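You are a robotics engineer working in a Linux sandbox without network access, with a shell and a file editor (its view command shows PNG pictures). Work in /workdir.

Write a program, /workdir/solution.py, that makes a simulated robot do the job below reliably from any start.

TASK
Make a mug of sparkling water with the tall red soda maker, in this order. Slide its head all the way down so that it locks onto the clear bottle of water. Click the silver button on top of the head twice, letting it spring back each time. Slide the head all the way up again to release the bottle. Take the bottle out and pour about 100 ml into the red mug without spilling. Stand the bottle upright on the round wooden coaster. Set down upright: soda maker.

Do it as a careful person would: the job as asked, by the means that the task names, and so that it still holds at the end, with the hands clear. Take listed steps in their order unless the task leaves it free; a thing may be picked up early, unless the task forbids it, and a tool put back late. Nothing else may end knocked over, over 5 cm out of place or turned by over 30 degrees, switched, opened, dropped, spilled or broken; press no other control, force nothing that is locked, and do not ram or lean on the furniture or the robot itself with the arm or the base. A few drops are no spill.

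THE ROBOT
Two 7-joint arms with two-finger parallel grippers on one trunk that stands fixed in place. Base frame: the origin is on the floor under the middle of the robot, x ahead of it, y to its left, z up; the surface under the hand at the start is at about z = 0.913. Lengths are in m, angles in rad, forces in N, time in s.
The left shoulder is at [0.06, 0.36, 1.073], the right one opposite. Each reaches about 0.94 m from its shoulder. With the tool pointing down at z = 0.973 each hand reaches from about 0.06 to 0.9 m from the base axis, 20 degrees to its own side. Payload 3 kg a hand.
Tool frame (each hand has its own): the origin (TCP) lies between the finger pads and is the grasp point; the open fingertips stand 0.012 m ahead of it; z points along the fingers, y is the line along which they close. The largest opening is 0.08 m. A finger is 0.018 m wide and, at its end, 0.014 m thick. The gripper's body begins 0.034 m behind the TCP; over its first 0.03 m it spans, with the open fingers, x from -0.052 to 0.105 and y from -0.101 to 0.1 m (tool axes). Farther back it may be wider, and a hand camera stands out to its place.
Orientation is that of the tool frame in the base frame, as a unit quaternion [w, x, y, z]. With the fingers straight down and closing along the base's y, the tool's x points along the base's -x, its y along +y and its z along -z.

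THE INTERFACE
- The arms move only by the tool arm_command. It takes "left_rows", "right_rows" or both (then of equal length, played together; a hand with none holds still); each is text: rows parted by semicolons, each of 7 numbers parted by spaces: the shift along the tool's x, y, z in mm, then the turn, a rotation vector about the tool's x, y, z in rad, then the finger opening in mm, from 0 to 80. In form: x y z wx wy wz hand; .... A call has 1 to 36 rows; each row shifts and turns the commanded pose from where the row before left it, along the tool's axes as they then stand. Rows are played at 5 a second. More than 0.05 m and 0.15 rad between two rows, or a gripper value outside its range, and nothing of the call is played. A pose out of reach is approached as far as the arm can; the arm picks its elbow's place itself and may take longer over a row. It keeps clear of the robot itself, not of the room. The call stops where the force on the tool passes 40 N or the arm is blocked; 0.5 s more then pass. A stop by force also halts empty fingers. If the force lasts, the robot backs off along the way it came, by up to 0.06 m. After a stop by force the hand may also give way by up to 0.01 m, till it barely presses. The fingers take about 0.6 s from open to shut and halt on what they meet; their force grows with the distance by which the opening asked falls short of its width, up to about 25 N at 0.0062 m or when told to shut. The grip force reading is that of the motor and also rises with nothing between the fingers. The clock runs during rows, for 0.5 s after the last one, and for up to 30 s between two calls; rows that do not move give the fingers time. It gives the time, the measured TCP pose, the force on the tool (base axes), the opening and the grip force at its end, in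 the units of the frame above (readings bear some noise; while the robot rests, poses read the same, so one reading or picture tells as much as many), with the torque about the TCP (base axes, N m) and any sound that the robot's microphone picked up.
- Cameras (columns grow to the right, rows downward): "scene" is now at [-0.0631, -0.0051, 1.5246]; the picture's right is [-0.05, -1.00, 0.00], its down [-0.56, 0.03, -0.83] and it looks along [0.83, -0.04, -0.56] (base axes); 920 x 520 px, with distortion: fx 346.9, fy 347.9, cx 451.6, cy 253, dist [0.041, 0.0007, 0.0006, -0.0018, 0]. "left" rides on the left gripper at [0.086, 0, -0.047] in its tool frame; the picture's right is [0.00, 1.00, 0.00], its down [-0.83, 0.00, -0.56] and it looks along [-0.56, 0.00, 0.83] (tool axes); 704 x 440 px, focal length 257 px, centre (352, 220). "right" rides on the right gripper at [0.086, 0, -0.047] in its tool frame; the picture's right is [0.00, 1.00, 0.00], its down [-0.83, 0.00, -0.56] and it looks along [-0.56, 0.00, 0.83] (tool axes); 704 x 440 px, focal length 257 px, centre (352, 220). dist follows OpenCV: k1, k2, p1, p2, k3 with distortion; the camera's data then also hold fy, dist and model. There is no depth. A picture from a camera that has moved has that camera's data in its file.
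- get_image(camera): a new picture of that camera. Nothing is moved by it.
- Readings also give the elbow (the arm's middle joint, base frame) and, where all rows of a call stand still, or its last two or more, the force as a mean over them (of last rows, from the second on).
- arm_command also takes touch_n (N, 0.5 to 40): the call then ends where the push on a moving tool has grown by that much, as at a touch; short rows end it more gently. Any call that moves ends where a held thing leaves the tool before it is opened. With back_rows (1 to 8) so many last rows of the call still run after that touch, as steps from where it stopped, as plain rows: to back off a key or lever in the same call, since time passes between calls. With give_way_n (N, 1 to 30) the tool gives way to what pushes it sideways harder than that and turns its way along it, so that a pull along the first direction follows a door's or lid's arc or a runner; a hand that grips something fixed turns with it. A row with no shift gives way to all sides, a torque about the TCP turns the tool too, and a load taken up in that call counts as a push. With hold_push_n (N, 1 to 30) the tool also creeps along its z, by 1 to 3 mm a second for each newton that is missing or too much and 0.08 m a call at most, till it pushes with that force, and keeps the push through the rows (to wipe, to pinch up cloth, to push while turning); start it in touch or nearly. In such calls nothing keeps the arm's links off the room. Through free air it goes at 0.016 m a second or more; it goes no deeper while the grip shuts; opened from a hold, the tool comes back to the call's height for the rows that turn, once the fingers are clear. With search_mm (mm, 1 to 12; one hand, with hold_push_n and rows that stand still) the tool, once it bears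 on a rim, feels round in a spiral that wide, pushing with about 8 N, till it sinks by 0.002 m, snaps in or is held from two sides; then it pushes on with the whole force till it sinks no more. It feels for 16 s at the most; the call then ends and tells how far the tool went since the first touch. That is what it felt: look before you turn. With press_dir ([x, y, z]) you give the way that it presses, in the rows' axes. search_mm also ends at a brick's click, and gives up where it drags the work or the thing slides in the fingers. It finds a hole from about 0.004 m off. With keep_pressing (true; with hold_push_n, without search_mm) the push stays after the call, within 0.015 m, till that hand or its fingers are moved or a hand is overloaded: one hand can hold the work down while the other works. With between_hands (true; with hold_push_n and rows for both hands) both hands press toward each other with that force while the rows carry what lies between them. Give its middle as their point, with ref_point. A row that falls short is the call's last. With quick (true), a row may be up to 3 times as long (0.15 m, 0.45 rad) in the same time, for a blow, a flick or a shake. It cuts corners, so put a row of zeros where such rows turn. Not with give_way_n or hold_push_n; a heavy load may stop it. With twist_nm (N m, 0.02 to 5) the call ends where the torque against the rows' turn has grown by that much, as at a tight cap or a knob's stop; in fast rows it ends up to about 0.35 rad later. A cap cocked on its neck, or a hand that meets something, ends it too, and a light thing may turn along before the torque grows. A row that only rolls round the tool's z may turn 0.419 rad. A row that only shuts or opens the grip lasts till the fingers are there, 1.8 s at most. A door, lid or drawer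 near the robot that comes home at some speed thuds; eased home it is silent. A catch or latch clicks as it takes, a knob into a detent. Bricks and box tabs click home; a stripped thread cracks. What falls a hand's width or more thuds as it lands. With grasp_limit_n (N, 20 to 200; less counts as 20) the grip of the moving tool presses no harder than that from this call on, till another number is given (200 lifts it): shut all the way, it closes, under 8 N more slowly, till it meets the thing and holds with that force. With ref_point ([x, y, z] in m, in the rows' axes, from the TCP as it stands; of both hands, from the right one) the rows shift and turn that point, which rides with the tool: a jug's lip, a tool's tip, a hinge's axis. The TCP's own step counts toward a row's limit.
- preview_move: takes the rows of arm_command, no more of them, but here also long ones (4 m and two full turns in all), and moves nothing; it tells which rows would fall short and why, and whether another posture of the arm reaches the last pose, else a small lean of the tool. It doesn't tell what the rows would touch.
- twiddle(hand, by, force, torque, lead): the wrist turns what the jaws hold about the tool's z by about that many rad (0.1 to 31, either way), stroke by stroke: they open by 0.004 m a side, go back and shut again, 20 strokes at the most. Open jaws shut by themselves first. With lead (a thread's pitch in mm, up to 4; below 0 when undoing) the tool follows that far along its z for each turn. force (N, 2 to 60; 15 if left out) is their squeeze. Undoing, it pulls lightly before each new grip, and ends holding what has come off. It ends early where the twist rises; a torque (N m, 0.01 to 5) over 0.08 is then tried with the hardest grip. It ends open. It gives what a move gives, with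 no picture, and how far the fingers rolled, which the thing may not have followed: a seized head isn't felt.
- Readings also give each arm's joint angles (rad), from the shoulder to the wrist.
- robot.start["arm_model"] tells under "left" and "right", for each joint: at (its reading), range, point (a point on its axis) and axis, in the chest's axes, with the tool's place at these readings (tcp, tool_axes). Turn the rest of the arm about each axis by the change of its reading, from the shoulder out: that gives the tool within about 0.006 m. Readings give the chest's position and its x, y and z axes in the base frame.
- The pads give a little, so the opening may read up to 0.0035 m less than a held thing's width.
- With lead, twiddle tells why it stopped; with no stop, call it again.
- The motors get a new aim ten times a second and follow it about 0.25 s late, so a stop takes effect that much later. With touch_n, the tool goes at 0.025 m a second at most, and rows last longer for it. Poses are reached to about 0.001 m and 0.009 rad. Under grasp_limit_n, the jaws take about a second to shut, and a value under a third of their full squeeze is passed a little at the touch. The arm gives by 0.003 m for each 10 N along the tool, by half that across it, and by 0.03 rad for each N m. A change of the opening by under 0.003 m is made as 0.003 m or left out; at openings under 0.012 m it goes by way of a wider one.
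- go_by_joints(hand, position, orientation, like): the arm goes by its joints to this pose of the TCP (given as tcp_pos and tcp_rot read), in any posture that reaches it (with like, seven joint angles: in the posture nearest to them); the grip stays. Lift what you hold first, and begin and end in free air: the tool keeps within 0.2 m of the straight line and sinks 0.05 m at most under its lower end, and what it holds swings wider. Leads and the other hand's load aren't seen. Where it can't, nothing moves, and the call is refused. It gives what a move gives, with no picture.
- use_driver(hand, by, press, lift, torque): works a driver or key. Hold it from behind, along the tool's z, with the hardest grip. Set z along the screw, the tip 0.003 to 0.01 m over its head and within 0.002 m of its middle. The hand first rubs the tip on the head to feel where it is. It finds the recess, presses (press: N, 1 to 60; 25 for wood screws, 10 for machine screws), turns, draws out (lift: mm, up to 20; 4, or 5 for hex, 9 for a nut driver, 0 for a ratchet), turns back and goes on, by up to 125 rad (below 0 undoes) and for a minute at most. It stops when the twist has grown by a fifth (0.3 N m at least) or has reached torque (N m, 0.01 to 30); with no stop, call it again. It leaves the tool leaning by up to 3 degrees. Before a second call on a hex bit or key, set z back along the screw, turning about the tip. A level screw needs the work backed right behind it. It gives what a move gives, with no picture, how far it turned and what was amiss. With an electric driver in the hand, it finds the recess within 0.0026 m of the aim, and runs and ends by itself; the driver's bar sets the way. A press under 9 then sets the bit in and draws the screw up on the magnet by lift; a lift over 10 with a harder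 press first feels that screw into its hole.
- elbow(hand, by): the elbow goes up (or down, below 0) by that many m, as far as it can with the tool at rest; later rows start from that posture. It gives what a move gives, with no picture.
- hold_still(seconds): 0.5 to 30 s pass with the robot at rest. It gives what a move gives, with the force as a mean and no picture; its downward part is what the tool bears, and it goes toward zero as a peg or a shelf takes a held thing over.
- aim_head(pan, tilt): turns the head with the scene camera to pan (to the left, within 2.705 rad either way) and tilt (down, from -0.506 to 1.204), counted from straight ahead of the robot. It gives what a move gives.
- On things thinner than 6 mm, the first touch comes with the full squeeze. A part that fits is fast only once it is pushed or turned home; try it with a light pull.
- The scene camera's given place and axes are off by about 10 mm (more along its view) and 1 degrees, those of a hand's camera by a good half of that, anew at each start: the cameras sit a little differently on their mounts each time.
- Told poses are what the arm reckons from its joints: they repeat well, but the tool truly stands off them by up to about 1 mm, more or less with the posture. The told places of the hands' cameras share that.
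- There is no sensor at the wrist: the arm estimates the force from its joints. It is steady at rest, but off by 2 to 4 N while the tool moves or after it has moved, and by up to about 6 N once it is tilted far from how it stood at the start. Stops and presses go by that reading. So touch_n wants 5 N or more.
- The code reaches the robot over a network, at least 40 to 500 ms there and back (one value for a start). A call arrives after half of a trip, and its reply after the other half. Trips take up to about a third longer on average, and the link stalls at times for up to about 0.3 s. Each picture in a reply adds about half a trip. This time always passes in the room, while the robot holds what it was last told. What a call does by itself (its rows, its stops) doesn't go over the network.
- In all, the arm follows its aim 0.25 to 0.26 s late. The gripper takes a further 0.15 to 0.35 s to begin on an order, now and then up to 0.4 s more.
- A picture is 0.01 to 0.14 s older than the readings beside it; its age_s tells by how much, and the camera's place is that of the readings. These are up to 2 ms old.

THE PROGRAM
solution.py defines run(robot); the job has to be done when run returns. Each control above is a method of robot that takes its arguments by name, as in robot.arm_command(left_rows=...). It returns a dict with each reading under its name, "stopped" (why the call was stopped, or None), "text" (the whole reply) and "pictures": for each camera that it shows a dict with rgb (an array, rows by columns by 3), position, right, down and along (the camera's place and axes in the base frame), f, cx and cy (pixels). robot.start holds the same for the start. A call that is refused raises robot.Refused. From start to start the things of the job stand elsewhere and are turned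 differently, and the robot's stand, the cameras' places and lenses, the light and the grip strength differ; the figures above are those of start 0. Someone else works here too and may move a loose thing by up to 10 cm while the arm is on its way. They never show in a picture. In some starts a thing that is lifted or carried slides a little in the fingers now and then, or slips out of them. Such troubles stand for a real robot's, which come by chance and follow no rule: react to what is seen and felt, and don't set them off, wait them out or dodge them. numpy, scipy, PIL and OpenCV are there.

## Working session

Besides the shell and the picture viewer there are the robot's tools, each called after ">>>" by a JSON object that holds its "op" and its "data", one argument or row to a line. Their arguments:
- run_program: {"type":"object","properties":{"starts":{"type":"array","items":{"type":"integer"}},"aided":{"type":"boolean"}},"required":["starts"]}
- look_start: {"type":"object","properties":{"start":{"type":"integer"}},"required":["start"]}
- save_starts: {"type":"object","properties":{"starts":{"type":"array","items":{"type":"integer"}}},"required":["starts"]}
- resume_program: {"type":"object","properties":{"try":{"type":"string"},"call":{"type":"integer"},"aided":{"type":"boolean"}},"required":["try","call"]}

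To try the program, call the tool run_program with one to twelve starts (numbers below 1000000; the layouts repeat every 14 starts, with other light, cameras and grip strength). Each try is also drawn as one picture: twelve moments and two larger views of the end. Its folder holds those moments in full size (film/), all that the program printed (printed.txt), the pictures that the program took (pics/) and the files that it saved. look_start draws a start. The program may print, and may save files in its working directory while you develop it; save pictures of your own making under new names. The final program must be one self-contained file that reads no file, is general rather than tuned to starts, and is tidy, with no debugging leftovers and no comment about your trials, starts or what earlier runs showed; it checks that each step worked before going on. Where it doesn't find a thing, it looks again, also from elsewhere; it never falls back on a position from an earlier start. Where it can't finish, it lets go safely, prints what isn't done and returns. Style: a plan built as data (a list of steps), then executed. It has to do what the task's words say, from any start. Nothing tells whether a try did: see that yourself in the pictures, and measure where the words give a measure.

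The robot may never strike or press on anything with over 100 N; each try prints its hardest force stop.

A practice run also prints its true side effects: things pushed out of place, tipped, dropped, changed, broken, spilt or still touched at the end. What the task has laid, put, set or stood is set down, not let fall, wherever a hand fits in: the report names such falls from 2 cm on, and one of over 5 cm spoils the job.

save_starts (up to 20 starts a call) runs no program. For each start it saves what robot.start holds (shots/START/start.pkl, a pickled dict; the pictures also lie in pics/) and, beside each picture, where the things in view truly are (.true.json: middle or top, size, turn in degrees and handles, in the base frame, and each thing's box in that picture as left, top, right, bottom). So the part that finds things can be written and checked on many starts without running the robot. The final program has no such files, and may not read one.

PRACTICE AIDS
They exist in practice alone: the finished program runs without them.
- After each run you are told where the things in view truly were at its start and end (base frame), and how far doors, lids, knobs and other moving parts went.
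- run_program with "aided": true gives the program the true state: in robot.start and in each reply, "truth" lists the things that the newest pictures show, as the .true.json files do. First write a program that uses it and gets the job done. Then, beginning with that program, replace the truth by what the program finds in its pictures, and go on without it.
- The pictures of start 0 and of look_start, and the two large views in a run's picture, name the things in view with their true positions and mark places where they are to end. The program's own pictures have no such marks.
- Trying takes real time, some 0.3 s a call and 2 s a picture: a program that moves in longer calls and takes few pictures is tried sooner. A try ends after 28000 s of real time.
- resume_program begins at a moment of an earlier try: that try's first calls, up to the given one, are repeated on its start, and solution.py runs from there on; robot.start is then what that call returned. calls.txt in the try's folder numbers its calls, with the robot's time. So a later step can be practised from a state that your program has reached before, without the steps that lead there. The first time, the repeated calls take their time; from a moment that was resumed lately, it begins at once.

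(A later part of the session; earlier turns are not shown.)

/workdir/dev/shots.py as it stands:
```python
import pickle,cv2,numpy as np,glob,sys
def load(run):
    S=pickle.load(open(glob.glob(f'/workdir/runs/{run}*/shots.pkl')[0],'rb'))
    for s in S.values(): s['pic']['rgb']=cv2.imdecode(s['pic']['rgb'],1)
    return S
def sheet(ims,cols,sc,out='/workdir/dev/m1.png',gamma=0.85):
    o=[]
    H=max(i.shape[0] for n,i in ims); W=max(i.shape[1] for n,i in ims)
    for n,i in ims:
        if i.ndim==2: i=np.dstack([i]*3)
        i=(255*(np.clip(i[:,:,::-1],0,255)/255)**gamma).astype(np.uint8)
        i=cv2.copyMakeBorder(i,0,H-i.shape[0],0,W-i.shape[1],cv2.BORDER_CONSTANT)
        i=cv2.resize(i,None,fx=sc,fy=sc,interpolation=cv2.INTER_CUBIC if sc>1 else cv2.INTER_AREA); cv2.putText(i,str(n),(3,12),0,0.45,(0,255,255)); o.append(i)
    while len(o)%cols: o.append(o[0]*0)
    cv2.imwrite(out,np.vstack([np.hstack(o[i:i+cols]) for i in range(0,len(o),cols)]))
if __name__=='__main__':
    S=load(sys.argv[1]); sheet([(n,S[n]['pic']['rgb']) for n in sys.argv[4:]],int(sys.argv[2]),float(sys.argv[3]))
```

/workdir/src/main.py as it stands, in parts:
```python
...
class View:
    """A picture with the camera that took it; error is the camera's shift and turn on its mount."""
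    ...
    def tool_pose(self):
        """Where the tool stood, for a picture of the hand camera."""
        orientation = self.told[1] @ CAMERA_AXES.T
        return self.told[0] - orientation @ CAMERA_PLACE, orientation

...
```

>>> {"op": "run_program", "data": {
  "starts": [61,64,65,66,67,68,69,70,71,72,73,74]
}}

```text
start 61: the program ran to its end; ended at 163 s after 106 calls; force stops 0; side effects: none; picture: runs/034_start61/film.png
truly, at the start (base frame, m): soda maker head middle [0.786, -0.07, 1.266], slid to 0.0 (shut 0.0, open 0.083); soda maker button middle [0.78, -0.07, 1.297], slid to -0.0 (shut 0.0, open 0.004); soda maker bottle middle [0.78, -0.07, 1.043], turned -90.0 degrees; mug middle [0.303, -0.231, 0.961], turned 175.0 degrees; coaster middle [0.254, -0.019, 0.916], turned -155.0 degrees; citrus press lever middle [0.822, 0.16, 1.316], turned to -75.0 degrees (shut -75.0, open 0.0); waffle iron lid middle [0.768, 0.46, 0.995], turned to -0.0 degrees (shut 0.0, open 100.0); lemon half middle [0.54, 0.35, 0.931], turned -90.0 degrees; waffle iron switch middle [0.634, 0.439, 0.935], turned to 0.0 degrees (shut 0.0, open 38.0); batter jug middle [0.54, 0.544, 0.973], turned -120.0 degrees; orange half middle [0.56, 0.26, 0.931], turned -90.0 degrees; orange half middle [0.55, 0.17, 0.931], turned -90.0 degrees; waffle iron middle [0.771, 0.46, 0.945], turned -90.0 degrees
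truly, at the end (base frame, m): soda maker head middle [0.786, -0.07, 1.266], slid to 0.0 (shut 0.0, open 0.083); soda maker button middle [0.78, -0.07, 1.297], slid to -0.0 (shut 0.0, open 0.004); soda maker bottle middle [0.255, -0.021, 1.029], turned -111.0 degrees; mug middle [0.303, -0.231, 0.961], turned 175.0 degrees; coaster middle [0.254, -0.019, 0.916], turned -155.0 degrees; citrus press lever middle [0.822, 0.16, 1.316], turned to -75.0 degrees (shut -75.0, open 0.0)
truly, parts that move: soda maker head slides from 0 (shut) to 83 (open) mm: 0 at the start, 0 to 83 on the way, 0 at the end; soda maker button slides from 0 (shut) to 4 (open) mm: -0 at the start, -0 to 3.7 on the way, -0 at the end; citrus press lever turns from -75 (shut) to 0 (open) degrees: -75 at the start, -75 to -75 on the way, -75 at the end; waffle iron lid turns from 0 (shut) to 100 (open) degrees: -0 at the start, -0 to -0 on the way, -0 at the end; waffle iron switch turns from 0 (shut) to 38 (open) degrees: 0 at the start, 0 to 0 on the way, 0 at the end; coffee mill crank turns from 0 (shut) to 360 (open) degrees: -0 at the start, -0 to -0 on the way, -0 at the end
The mug holds about 101 ml.
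Done.

start 64: the program ran to its end; ended at 171 s after 106 calls; force stops 0; side effects: none; picture: runs/034_start64/film.png
truly, at the start (base frame, m): soda maker head middle [0.786, 0.03, 1.266], slid to 0.0 (shut 0.0, open 0.083); soda maker button middle [0.78, 0.03, 1.297], slid to -0.0 (shut 0.0, open 0.004); soda maker bottle middle [0.78, 0.03, 1.043], turned -90.0 degrees; mug middle [0.261, -0.131, 0.961], turned -75.0 degrees; coaster middle [0.301, 0.347, 0.916], turned 151.0 degrees; coffee mill hopper middle [0.81, -0.22, 1.171], turned -90.0 degrees; coffee mill crank middle [0.81, -0.348, 1.038], turned to -0.0 degrees (shut 0.0, open 360.0); coffee bean jar middle [0.62, -0.46, 0.973], turned -90.0 degrees; grounds cup middle [0.57, -0.25, 0.938], turned -90.0 degrees; teaspoon middle [0.558, -0.37, 0.918], turned -82.0 degrees; ground coffee glass middle [0.76, -0.43, 0.951], turned -90.0 degrees; mug middle [0.529, -0.593, 0.961], turned -130.0 degrees; water pitcher middle [0.564, -0.087, 0.998], turned -110.0 degrees; coffee mill middle [0.83, -0.227, 1.029], turned -90.0 degrees
truly, at the end (base frame, m): soda maker head middle [0.786, 0.03, 1.266], slid to 0.0 (shut 0.0, open 0.083); soda maker button middle [0.78, 0.03, 1.297], slid to -0.0 (shut 0.0, open 0.004); soda maker bottle middle [0.304, 0.349, 1.029], turned 2.0 degrees; mug middle [0.261, -0.131, 0.961], turned -75.0 degrees; coaster middle [0.301, 0.347, 0.916], turned 151.0 degrees; citrus press lever middle [0.822, 0.26, 1.316], turned to -75.0 degrees (shut -75.0, open 0.0)
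truly, parts that move: soda maker head slides from 0 (shut) to 83 (open) mm: 0 at the start, 0 to 83 on the way, 0 at the end; soda maker button slides from 0 (shut) to 4 (open) mm: -0 at the start, -0 to 3.9 on the way, -0 at the end; coffee mill crank turns from 0 (shut) to 360 (open) degrees: -0 at the start, -0 to -0 on the way, -0 at the end; citrus press lever turns from -75 (shut) to 0 (open) degrees: -75 at the start, -75 to -75 on the way, -75 at the end; waffle iron switch turns from 0 (shut) to 38 (open) degrees: 0 at the start, 0 to 0 on the way, 0 at the end
The mug holds about 101 ml.
Done.

start 65: the program ran to its end; ended at 173 s after 106 calls; force stops 0; side effects: none; picture: runs/034_start65/film.png
truly, at the start (base frame, m): soda maker head middle [0.786, -0.17, 1.266], slid to 0.0 (shut 0.0, open 0.083); soda maker button middle [0.78, -0.17, 1.297], slid to -0.0 (shut 0.0, open 0.004); soda maker bottle middle [0.78, -0.17, 1.043], turned -90.0 degrees; mug middle [0.423, -0.115, 0.961], turned 158.0 degrees; coaster middle [0.283, 0.101, 0.916], turned 97.0 degrees; batter jug middle [0.54, 0.444, 0.973], turned -120.0 degrees; waffle iron lid middle [0.768, 0.36, 0.995], turned to -0.0 degrees (shut 0.0, open 100.0); waffle iron switch middle [0.634, 0.339, 0.935], turned to 0.0 degrees (shut 0.0, open 38.0); citrus press lever middle [0.822, 0.06, 1.316], turned to -75.0 degrees (shut -75.0, open 0.0); lemon half middle [0.54, 0.25, 0.931], turned -90.0 degrees; water filter tap middle [0.774, 0.63, 1.094], turned to -0.0 degrees (shut 0.0, open 38.0); waffle iron middle [0.771, 0.36, 0.945], turned -90.0 degrees; water glass middle [0.57, 0.6, 0.963], turned -90.0 degrees; orange half middle [0.56, 0.16, 0.931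], turned -90.0 degrees; filter tank middle [0.883, 0.63, 1.158], turned -90.0 degrees
truly, at the end (base frame, m): soda maker head middle [0.786, -0.17, 1.266], slid to 0.0 (shut 0.0, open 0.083); soda maker button middle [0.78, -0.17, 1.297], slid to -0.0 (shut 0.0, open 0.004); soda maker bottle middle [0.287, 0.107, 1.029], turned -38.0 degrees; mug middle [0.423, -0.115, 0.961], turned 158.0 degrees; coaster middle [0.283, 0.101, 0.916], turned 97.0 degrees; batter jug middle [0.54, 0.444, 0.973], turned -120.0 degrees; citrus press lever middle [0.822, 0.06, 1.316], turned to -75.0 degrees (shut -75.0, open 0.0)
truly, parts that move: soda maker head slides from 0 (shut) to 83 (open) mm: 0 at the start, 0 to 83 on the way, 0 at the end; soda maker button slides from 0 (shut) to 4 (open) mm: -0 at the start, -0 to 3.6 on the way, -0 at the end; waffle iron lid turns from 0 (shut) to 100 (open) degrees: -0 at the start, -0 to -0 on the way, -0 at the end; waffle iron switch turns from 0 (shut) to 38 (open) degrees: 0 at the start, 0 to 0 on the way, 0 at the end; citrus press lever turns from -75 (shut) to 0 (open) degrees: -75 at the start, -75 to -75 on the way, -75 at the end; water filter tap turns from 0 (shut) to 38 (open) degrees: -0 at the start, -0 to -0 on the way, -0 at the end; coffee mill crank turns from 0 (shut) to 360 (open) degrees: -0 at the start, -0 to -0 on the way, -0 at the end
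The mug holds about 96 ml.
Done.

start 66: the program ran to its end; ended at 173 s after 106 calls; force stops 0; side effects: none; picture: runs/034_start66/film.png
truly, at the start (base frame, m): soda maker head middle [0.836, -0.02, 1.266], slid to 0.0 (shut 0.0, open 0.083); soda maker button middle [0.83, -0.02, 1.297], slid to -0.0 (shut 0.0, open 0.004); soda maker bottle middle [0.83, -0.02, 1.043], turned -90.0 degrees; mug middle [0.316, -0.279, 0.961], turned -77.0 degrees; coaster middle [0.398, 0.217, 0.916], turned -148.0 degrees
truly, at the end (base frame, m): soda maker head middle [0.836, -0.02, 1.266], slid to 0.0 (shut 0.0, open 0.083); soda maker button middle [0.83, -0.02, 1.297], slid to -0.0 (shut 0.0, open 0.004); soda maker bottle middle [0.4, 0.218, 1.029], turned -53.0 degrees; mug middle [0.316, -0.279, 0.961], turned -77.0 degrees; coaster middle [0.398, 0.217, 0.916], turned -148.0 degrees; citrus press lever middle [0.872, 0.21, 1.316], turned to -75.0 degrees (shut -75.0, open 0.0)
truly, parts that move: soda maker head slides from 0 (shut) to 83 (open) mm: 0 at the start, 0 to 83 on the way, 0 at the end; soda maker button slides from 0 (shut) to 4 (open) mm: -0 at the start, -0 to 3.6 on the way, -0 at the end; citrus press lever turns from -75 (shut) to 0 (open) degrees: -75 at the start, -75 to -75 on the way, -75 at the end; coffee mill crank turns from 0 (shut) to 360 (open) degrees: -0 at the start, -0 to -0 on the way, -0 at the end; waffle iron switch turns from 0 (shut) to 38 (open) degrees: 0 at the start, 0 to 0 on the way, 0 at the end
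The mug holds about 101 ml.
Done.

start 67: the program ran to its end; ended at 165 s after 107 calls; force stops 0; side effects: none; picture: runs/034_start67/film.png
truly, at the start (base frame, m): soda maker head middle [0.786, -0.17, 1.266], slid to 0.0 (shut 0.0, open 0.083); soda maker button middle [0.78, -0.17, 1.297], slid to -0.0 (shut 0.0, open 0.004); soda maker bottle middle [0.78, -0.17, 1.043], turned -90.0 degrees; mug middle [0.302, -0.307, 0.961], turned -159.0 degrees; coaster middle [0.405, 0.044, 0.916], turned -162.0 degrees; batter jug middle [0.541, 0.443, 0.973], turned -120.0 degrees; waffle iron lid middle [0.768, 0.36, 0.995], turned to -0.0 degrees (shut 0.0, open 100.0); waffle iron switch middle [0.634, 0.339, 0.935], turned to 0.0 degrees (shut 0.0, open 38.0); citrus press lever middle [0.822, 0.06, 1.316], turned to -75.0 degrees (shut -75.0, open 0.0); lemon half middle [0.54, 0.25, 0.931], turned -90.0 degrees; water filter tap middle [0.774, 0.63, 1.094], turned to -0.0 degrees (shut 0.0, open 38.0); waffle iron middle [0.772, 0.36, 0.945], turned -90.0 degrees; water glass middle [0.57, 0.6, 0.963], turned -90.0 degrees; orange half middle [0.56, 0.16, 0.931], turned -90.0 degrees; filter tank middle [0.883, 0.63, 1.158], turned -90.0 degrees
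truly, at the end (base frame, m): soda maker head middle [0.786, -0.17, 1.266], slid to 0.0 (shut 0.0, open 0.083); soda maker button middle [0.78, -0.17, 1.297], slid to -0.0 (shut 0.0, open 0.004); soda maker bottle middle [0.406, 0.043, 1.029], turned -61.0 degrees; mug middle [0.302, -0.307, 0.961], turned -159.0 degrees; coaster middle [0.405, 0.044, 0.916], turned -162.0 degrees; batter jug middle [0.541, 0.443, 0.973], turned -120.0 degrees; citrus press lever middle [0.822, 0.06, 1.316], turned to -75.0 degrees (shut -75.0, open 0.0)
truly, parts that move: soda maker head slides from 0 (shut) to 83 (open) mm: 0 at the start, 0 to 83 on the way, 0 at the end; soda maker button slides from 0 (shut) to 4 (open) mm: -0 at the start, -0 to 3.5 on the way, -0 at the end; waffle iron lid turns from 0 (shut) to 100 (open) degrees: -0 at the start, -0 to -0 on the way, -0 at the end; waffle iron switch turns from 0 (shut) to 38 (open) degrees: 0 at the start, 0 to 0 on the way, 0 at the end; citrus press lever turns from -75 (shut) to 0 (open) degrees: -75 at the start, -75 to -75 on the way, -75 at the end; water filter tap turns from 0 (shut) to 38 (open) degrees: -0 at the start, -0 to -0 on the way, -0 at the end; coffee mill crank turns from 0 (shut) to 360 (open) degrees: -0 at the start, -0 to -0 on the way, -0 at the end
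The mug holds about 103 ml.
Done.

start 68: the program ran to its end; ended at 163 s after 106 calls; force stops 0; side effects: none; picture: runs/034_start68/film.png
truly, at the start (base frame, m): soda maker head middle [0.786, -0.17, 1.266], slid to 0.0 (shut 0.0, open 0.083); soda maker button middle [0.78, -0.17, 1.297], slid to -0.0 (shut 0.0, open 0.004); soda maker bottle middle [0.78, -0.17, 1.043], turned -90.0 degrees; mug middle [0.418, -0.091, 0.961], turned 0.0 degrees; coaster middle [0.368, 0.04, 0.916], turned 3.0 degrees; batter jug middle [0.541, 0.443, 0.973], turned -120.0 degrees; waffle iron lid middle [0.768, 0.36, 0.995], turned to -0.0 degrees (shut 0.0, open 100.0); waffle iron switch middle [0.634, 0.339, 0.935], turned to 0.0 degrees (shut 0.0, open 38.0); citrus press lever middle [0.822, 0.06, 1.316], turned to -75.0 degrees (shut -75.0, open 0.0); lemon half middle [0.54, 0.25, 0.931], turned -90.0 degrees; water filter tap middle [0.774, 0.63, 1.094], turned to -0.0 degrees (shut 0.0, open 38.0); waffle iron middle [0.772, 0.36, 0.945], turned -90.0 degrees; water glass middle [0.57, 0.6, 0.963], turned -90.0 degrees; orange half middle [0.56, 0.16, 0.931], turned -90.0 degrees; filter tank middle [0.883, 0.63, 1.158], turned -90.0 degrees
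truly, at the end (base frame, m): soda maker head middle [0.786, -0.17, 1.266], slid to 0.0 (shut 0.0, open 0.083); soda maker button middle [0.78, -0.17, 1.297], slid to -0.0 (shut 0.0, open 0.004); soda maker bottle middle [0.366, 0.038, 1.029], turned -61.0 degrees; mug middle [0.418, -0.091, 0.961], turned 0.0 degrees; coaster middle [0.368, 0.04, 0.916], turned 3.0 degrees; batter jug middle [0.541, 0.443, 0.973], turned -120.0 degrees; citrus press lever middle [0.822, 0.06, 1.316], turned to -75.0 degrees (shut -75.0, open 0.0)
truly, parts that move: soda maker head slides from 0 (shut) to 83 (open) mm: 0 at the start, 0 to 83 on the way, 0 at the end; soda maker button slides from 0 (shut) to 4 (open) mm: -0 at the start, -0 to 3.5 on the way, -0 at the end; waffle iron lid turns from 0 (shut) to 100 (open) degrees: -0 at the start, -0 to -0 on the way, -0 at the end; waffle iron switch turns from 0 (shut) to 38 (open) degrees: 0 at the start, 0 to 0 on the way, 0 at the end; citrus press lever turns from -75 (shut) to 0 (open) degrees: -75 at the start, -75 to -75 on the way, -75 at the end; water filter tap turns from 0 (shut) to 38 (open) degrees: -0 at the start, -0 to -0 on the way, -0 at the end; coffee mill crank turns from 0 (shut) to 360 (open) degrees: -0 at the start, -0 to -0 on the way, -0 at the end
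The mug holds about 99 ml.
Done.

start 69: the program ran to its end; ended at 163 s after 106 calls; force stops 0; side effects: none; picture: runs/034_start69/film.png
truly, at the start (base frame, m): soda maker head middle [0.836, 0.08, 1.266], slid to 0.0 (shut 0.0, open 0.083); soda maker button middle [0.83, 0.08, 1.297], slid to -0.0 (shut 0.0, open 0.004); soda maker bottle middle [0.83, 0.08, 1.043], turned -90.0 degrees; mug middle [0.423, -0.173, 0.961], turned 18.0 degrees; coaster middle [0.465, 0.073, 0.916], turned 76.0 degrees
truly, at the end (base frame, m): soda maker head middle [0.836, 0.08, 1.266], slid to 0.0 (shut 0.0, open 0.083); soda maker button middle [0.83, 0.08, 1.297], slid to -0.0 (shut 0.0, open 0.004); soda maker bottle middle [0.469, 0.073, 1.029], turned -95.0 degrees; mug middle [0.423, -0.173, 0.961], turned 18.0 degrees; coaster middle [0.465, 0.073, 0.916], turned 76.0 degrees; citrus press lever middle [0.872, 0.31, 1.316], turned to -75.0 degrees (shut -75.0, open 0.0)
truly, parts that move: soda maker head slides from 0 (shut) to 83 (open) mm: 0 at the start, 0 to 83 on the way, 0 at the end; soda maker button slides from 0 (shut) to 4 (open) mm: -0 at the start, -0 to 3.7 on the way, -0 at the end; citrus press lever turns from -75 (shut) to 0 (open) degrees: -75 at the start, -75 to -75 on the way, -75 at the end; coffee mill crank turns from 0 (shut) to 360 (open) degrees: -0 at the start, -0 to -0 on the way, -0 at the end
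The mug holds about 105 ml.
Done.

start 70: the program ran to its end; ended at 237 s after 131 calls; force stops 0; side effects: none; picture: runs/034_start70/film.png
truly, at the start (base frame, m): soda maker head middle [0.786, -0.17, 1.266], slid to 0.0 (shut 0.0, open 0.083); soda maker button middle [0.78, -0.17, 1.297], slid to -0.0 (shut 0.0, open 0.004); soda maker bottle middle [0.78, -0.17, 1.043], turned -90.0 degrees; mug middle [0.342, -0.189, 0.961], turned -87.0 degrees; coaster middle [0.415, 0.179, 0.916], turned -32.0 degrees; batter jug middle [0.541, 0.443, 0.973], turned -120.0 degrees; waffle iron lid middle [0.768, 0.36, 0.995], turned to -0.0 degrees (shut 0.0, open 100.0); waffle iron switch middle [0.634, 0.339, 0.935], turned to 0.0 degrees (shut 0.0, open 38.0); citrus press lever middle [0.822, 0.06, 1.316], turned to -75.0 degrees (shut -75.0, open 0.0); lemon half middle [0.54, 0.25, 0.931], turned -90.0 degrees; water filter tap middle [0.774, 0.63, 1.094], turned to -0.0 degrees (shut 0.0, open 38.0); waffle iron middle [0.772, 0.36, 0.945], turned -90.0 degrees; water glass middle [0.57, 0.6, 0.963], turned -90.0 degrees; orange half middle [0.56, 0.16, 0.931], turned -90.0 degrees; filter tank middle [0.883, 0.63, 1.158], turned -90.0 degrees
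truly, at the end (base frame, m): soda maker head middle [0.786, -0.17, 1.266], slid to 0.0 (shut 0.0, open 0.083); soda maker button middle [0.78, -0.17, 1.297], slid to -0.0 (shut 0.0, open 0.004); soda maker bottle middle [0.413, 0.178, 1.029], turned -27.0 degrees; mug middle [0.342, -0.189, 0.961], turned -87.0 degrees; coaster middle [0.415, 0.179, 0.916], turned -32.0 degrees; batter jug middle [0.541, 0.443, 0.973], turned -120.0 degrees; citrus press lever middle [0.822, 0.06, 1.316], turned to -75.0 degrees (shut -75.0, open 0.0)
truly, parts that move: soda maker head slides from 0 (shut) to 83 (open) mm: 0 at the start, 0 to 83 on the way, 0 at the end; soda maker button slides from 0 (shut) to 4 (open) mm: -0 at the start, -0 to 3.7 on the way, -0 at the end; waffle iron lid turns from 0 (shut) to 100 (open) degrees: -0 at the start, -0 to -0 on the way, -0 at the end; waffle iron switch turns from 0 (shut) to 38 (open) degrees: 0 at the start, 0 to 0 on the way, 0 at the end; citrus press lever turns from -75 (shut) to 0 (open) degrees: -75 at the start, -75 to -75 on the way, -75 at the end; water filter tap turns from 0 (shut) to 38 (open) degrees: -0 at the start, -0 to -0 on the way, -0 at the end; coffee mill crank turns from 0 (shut) to 360 (open) degrees: -0 at the start, -0 to -0 on the way, -0 at the end
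Trouble with "pour about 100 ml into the mug": the bottle has slid in the fingers.
The mug holds about 99 ml.
Done.

start 71: the program ran to its end; ended at 164 s after 106 calls; force stops 0; side effects: none; picture: runs/034_start71/film.png
truly, at the start (base frame, m): soda maker head middle [0.786, -0.07, 1.266], slid to 0.0 (shut 0.0, open 0.083); soda maker button middle [0.78, -0.07, 1.297], slid to -0.0 (shut 0.0, open 0.004); soda maker bottle middle [0.78, -0.07, 1.043], turned -90.0 degrees; mug middle [0.295, -0.211, 0.961], turned -58.0 degrees; coaster middle [0.412, 0.222, 0.916], turned 157.0 degrees; citrus press lever middle [0.822, 0.16, 1.316], turned to -75.0 degrees (shut -75.0, open 0.0); waffle iron lid middle [0.768, 0.46, 0.995], turned to -0.0 degrees (shut 0.0, open 100.0); lemon half middle [0.54, 0.35, 0.931], turned -90.0 degrees; waffle iron switch middle [0.634, 0.439, 0.935], turned to 0.0 degrees (shut 0.0, open 38.0); batter jug middle [0.541, 0.543, 0.973], turned -120.0 degrees; orange half middle [0.56, 0.26, 0.931], turned -90.0 degrees; orange half middle [0.55, 0.17, 0.931], turned -90.0 degrees; waffle iron middle [0.772, 0.46, 0.945], turned -90.0 degrees
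truly, at the end (base frame, m): soda maker head middle [0.786, -0.07, 1.266], slid to 0.0 (shut 0.0, open 0.083); soda maker button middle [0.78, -0.07, 1.297], slid to -0.0 (shut 0.0, open 0.004); soda maker bottle middle [0.414, 0.226, 1.029], turned -54.0 degrees; mug middle [0.295, -0.211, 0.961], turned -58.0 degrees; coaster middle [0.412, 0.222, 0.916], turned 157.0 degrees; citrus press lever middle [0.822, 0.16, 1.316], turned to -75.0 degrees (shut -75.0, open 0.0)
truly, parts that move: soda maker head slides from 0 (shut) to 83 (open) mm: 0 at the start, 0 to 83 on the way, 0 at the end; soda maker button slides from 0 (shut) to 4 (open) mm: -0 at the start, -0 to 3.6 on the way, -0 at the end; citrus press lever turns from -75 (shut) to 0 (open) degrees: -75 at the start, -75 to -75 on the way, -75 at the end; waffle iron lid turns from 0 (shut) to 100 (open) degrees: -0 at the start, -0 to -0 on the way, -0 at the end; waffle iron switch turns from 0 (shut) to 38 (open) degrees: 0 at the start, 0 to 0 on the way, 0 at the end; coffee mill crank turns from 0 (shut) to 360 (open) degrees: -0 at the start, -0 to -0 on the way, -0 at the end
The mug holds about 101 ml.
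Done.

start 72: the program ran to its end; ended at 156 s after 106 calls; force stops 0; side effects: none; picture: runs/034_start72/film.png
truly, at the start (base frame, m): soda maker head middle [0.786, 0.03, 1.266], slid to 0.0 (shut 0.0, open 0.083); soda maker button middle [0.78, 0.03, 1.297], slid to -0.0 (shut 0.0, open 0.004); soda maker bottle middle [0.78, 0.03, 1.043], turned -90.0 degrees; mug middle [0.246, -0.196, 0.961], turned -107.0 degrees; coaster middle [0.433, 0.327, 0.916], turned -115.0 degrees; coffee mill hopper middle [0.81, -0.22, 1.171], turned -90.0 degrees; coffee mill crank middle [0.81, -0.348, 1.038], turned to -0.0 degrees (shut 0.0, open 360.0); coffee bean jar middle [0.62, -0.46, 0.973], turned -90.0 degrees; grounds cup middle [0.57, -0.25, 0.938], turned -90.0 degrees; teaspoon middle [0.558, -0.37, 0.918], turned -82.0 degrees; ground coffee glass middle [0.76, -0.43, 0.951], turned -90.0 degrees; mug middle [0.529, -0.593, 0.961], turned -130.0 degrees; water pitcher middle [0.564, -0.087, 0.998], turned -110.0 degrees; coffee mill middle [0.83, -0.227, 1.029], turned -90.0 degrees
truly, at the end (base frame, m): soda maker head middle [0.786, 0.03, 1.266], slid to 0.0 (shut 0.0, open 0.083); soda maker button middle [0.78, 0.03, 1.297], slid to -0.0 (shut 0.0, open 0.004); soda maker bottle middle [0.435, 0.327, 1.029], turned -38.0 degrees; mug middle [0.246, -0.196, 0.961], turned -107.0 degrees; coaster middle [0.433, 0.327, 0.916], turned -115.0 degrees; citrus press lever middle [0.822, 0.26, 1.316], turned to -75.0 degrees (shut -75.0, open 0.0)
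truly, parts that move: soda maker head slides from 0 (shut) to 83 (open) mm: 0 at the start, 0 to 83 on the way, 0 at the end; soda maker button slides from 0 (shut) to 4 (open) mm: -0 at the start, -0 to 3.6 on the way, -0 at the end; coffee mill crank turns from 0 (shut) to 360 (open) degrees: -0 at the start, -0 to -0 on the way, -0 at the end; citrus press lever turns from -75 (shut) to 0 (open) degrees: -75 at the start, -75 to -75 on the way, -75 at the end; waffle iron switch turns from 0 (shut) to 38 (open) degrees: 0 at the start, 0 to 0 on the way, 0 at the end; waffle iron lid turns from 0 (shut) to 100 (open) degrees: -0 at the start, -0 to -0 on the way, -0 at the end
The mug holds about 101 ml.
Done.

start 73: the program ran to its end; ended at 152 s after 107 calls; force stops 0; side effects: none; picture: runs/034_start73/film.png
truly, at the start (base frame, m): soda maker head middle [0.786, 0.23, 1.266], slid to 0.0 (shut 0.0, open 0.083); soda maker button middle [0.78, 0.23, 1.297], slid to -0.0 (shut 0.0, open 0.004); soda maker bottle middle [0.78, 0.23, 1.043], turned -90.0 degrees; mug middle [0.392, 0.078, 0.961], turned 169.0 degrees; coaster middle [0.431, 0.328, 0.916], turned 172.0 degrees; mug middle [0.529, -0.393, 0.961], turned -130.0 degrees; coffee bean jar middle [0.62, -0.26, 0.973], turned -90.0 degrees; sponge middle [0.67, -0.4, 0.929]; coffee mill crank middle [0.81, -0.148, 1.038], turned to -0.0 degrees (shut 0.0, open 360.0); ground coffee glass middle [0.76, -0.23, 0.951], turned -90.0 degrees; teaspoon middle [0.558, -0.17, 0.918], turned -82.0 degrees; coffee mill hopper middle [0.81, -0.02, 1.171], turned -90.0 degrees
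truly, at the end (base frame, m): soda maker head middle [0.786, 0.23, 1.266], slid to 0.0 (shut 0.0, open 0.083); soda maker button middle [0.78, 0.23, 1.297], slid to -0.0 (shut 0.0, open 0.004); soda maker bottle middle [0.432, 0.323, 1.029], turned -42.0 degrees; mug middle [0.392, 0.078, 0.961], turned 169.0 degrees; coaster middle [0.431, 0.328, 0.916], turned 172.0 degrees; citrus press lever middle [0.822, 0.46, 1.316], turned to -75.0 degrees (shut -75.0, open 0.0); press glass middle [0.56, 0.36, 0.956], turned -90.0 degrees
truly, parts that move: soda maker head slides from 0 (shut) to 83 (open) mm: 0 at the start, 0 to 83 on the way, 0 at the end; soda maker button slides from 0 (shut) to 4 (open) mm: -0 at the start, -0 to 3.8 on the way, -0 at the end; coffee mill crank turns from 0 (shut) to 360 (open) degrees: -0 at the start, -0 to -0 on the way, -0 at the end; citrus press lever turns from -75 (shut) to 0 (open) degrees: -75 at the start, -75 to -75 on the way, -75 at the end
The mug holds about 108 ml.
Done.

start 74: the program ran to its end; ended at 188 s after 103 calls; force stops 0; side effects: none; picture: runs/034_start74/film.png
truly, at the start (base frame, m): soda maker head middle [0.836, -0.02, 1.266], slid to 0.0 (shut 0.0, open 0.083); soda maker button middle [0.83, -0.02, 1.297], slid to -0.0 (shut 0.0, open 0.004); soda maker bottle middle [0.83, -0.02, 1.043], turned -90.0 degrees; mug middle [0.34, -0.337, 0.961], turned -67.0 degrees; coaster middle [0.363, 0.103, 0.916], turned -95.0 degrees; citrus press lever middle [0.872, 0.21, 1.316], turned to -75.0 degrees (shut -75.0, open 0.0); lemon half middle [0.59, 0.4, 0.931], turned -90.0 degrees; orange half middle [0.61, 0.31, 0.931], turned -90.0 degrees; orange half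 middle [0.6, 0.22, 0.931], turned -90.0 degrees; waffle iron switch middle [0.684, 0.489, 0.935], turned to 0.0 degrees (shut 0.0, open 38.0); batter jug middle [0.591, 0.593, 0.973], turned -120.0 degrees; waffle iron lid middle [0.818, 0.51, 0.995], turned to -0.0 degrees (shut 0.0, open 100.0); press glass middle [0.61, 0.11, 0.956], turned -90.0 degrees
truly, at the end (base frame, m): soda maker head middle [0.836, -0.02, 1.266], slid to 0.0 (shut 0.0, open 0.083); soda maker button middle [0.83, -0.02, 1.297], slid to -0.0 (shut 0.0, open 0.004); soda maker bottle middle [0.36, 0.103, 1.029], turned -82.0 degrees; mug middle [0.34, -0.337, 0.961], turned -67.0 degrees; coaster middle [0.363, 0.103, 0.916], turned -95.0 degrees; citrus press lever middle [0.872, 0.21, 1.316], turned to -75.0 degrees (shut -75.0, open 0.0)
truly, parts that move: soda maker head slides from 0 (shut) to 83 (open) mm: 0 at the start, 0 to 83 on the way, 0 at the end; soda maker button slides from 0 (shut) to 4 (open) mm: -0 at the start, -0 to 3.5 on the way, -0 at the end; citrus press lever turns from -75 (shut) to 0 (open) degrees: -75 at the start, -75 to -75 on the way, -75 at the end; waffle iron switch turns from 0 (shut) to 38 (open) degrees: 0 at the start, 0 to 0 on the way, 0 at the end; waffle iron lid turns from 0 (shut) to 100 (open) degrees: -0 at the start, -0 to -0 on the way, -0 at the end; coffee mill crank turns from 0 (shut) to 360 (open) degrees: -0 at the start, -0 to -0 on the way, -0 at the end
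The mug holds about 96 ml.
Done.
```

```bash
cd /workdir; grep -l "leant\|spil\|fell\|drop" runs/034*/printed.txt; cat > dev/ends.py <<'E'
import sys,glob,os,json,numpy as np,cv2
sys.path.insert(0,'/workdir/dev'); sys.path.insert(0,'/workdir/src')
import geo, main as M
from shots import sheet
ims=[]
for d in sorted(glob.glob('/workdir/runs/'+sys.argv[1])):
    lefts=sorted(glob.glob(d+'/pics/*_left.png')); vs=[M.View(geo.load(p)) for p in lefts]
    tip=[v for v in vs if abs(v.tool_pose[1][2,0])<0.35 and abs(v.tool_pose[1][2,2])<0.5]
    a=tip[-1].rgb[200:440,232:472].astype(np.uint8); b=vs[-1].rgb[160:440,272:432].astype(np.uint8)
    ims.append((os.path.basename(d)[4:],np.hstack([cv2.resize(a,(250,280)),b])))
sheet(ims,3,1)
E
python dev/ends.py '034*'
```

```text
(no output)
```

View /workdir/dev/m1.png

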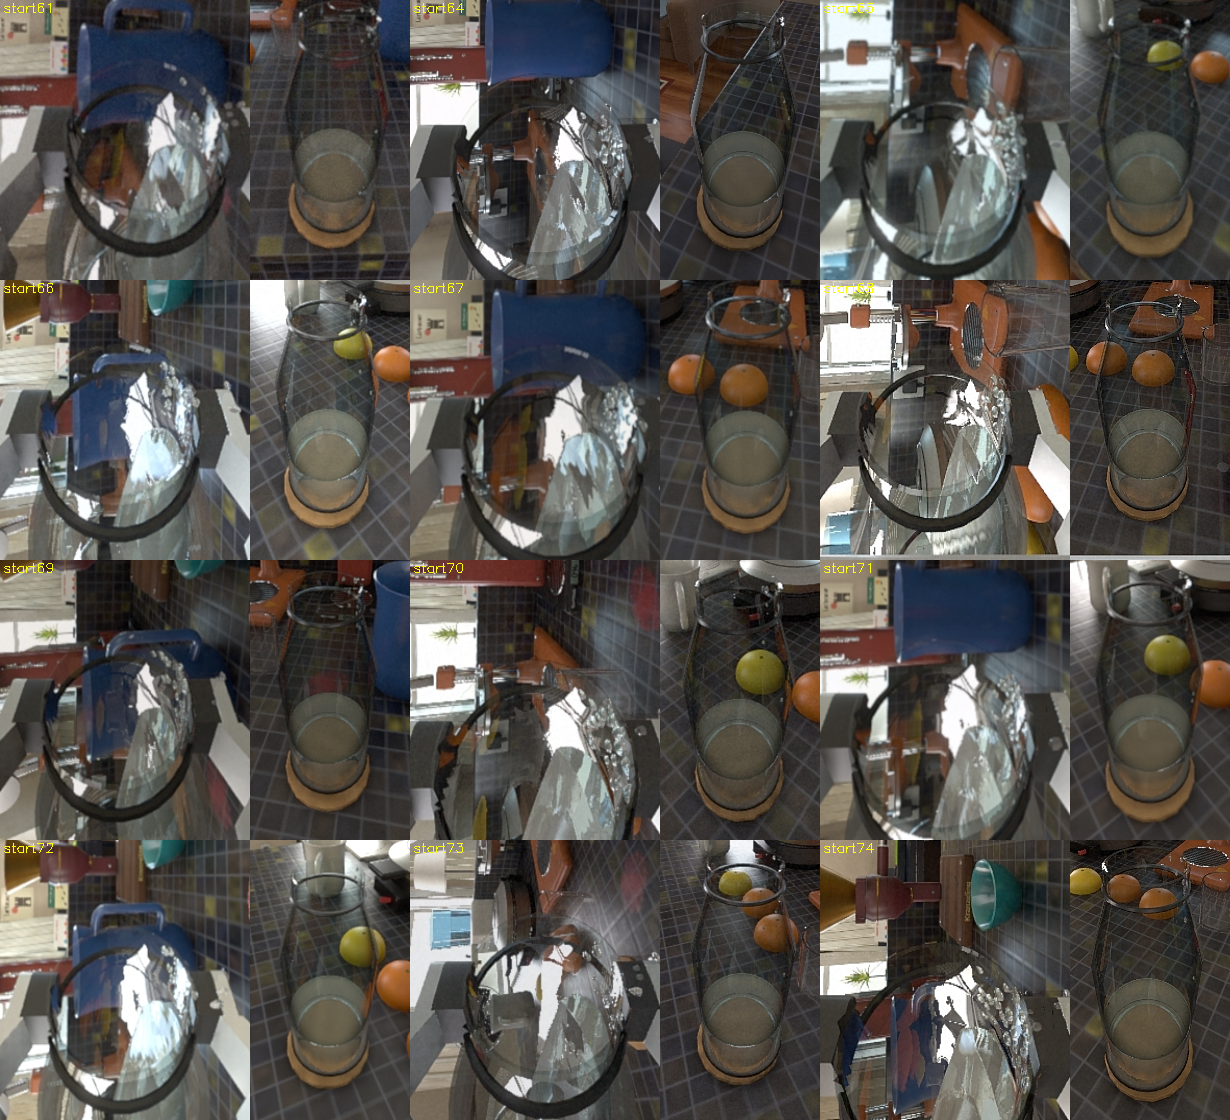

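```bash
cd /workdir; sed -i 's/a=tip\[-1\].rgb\[200:440,232:472\]/a=tip[-1].rgb[150:440,444:704]/; s/np.hstack(\[cv2.resize(a,(250,280)),b\])/a/; s/sheet(ims,3,1)/sheet(ims,4,1)/' dev/ends.py; python dev/ends.py '034*'
```

```text
(no output)
```

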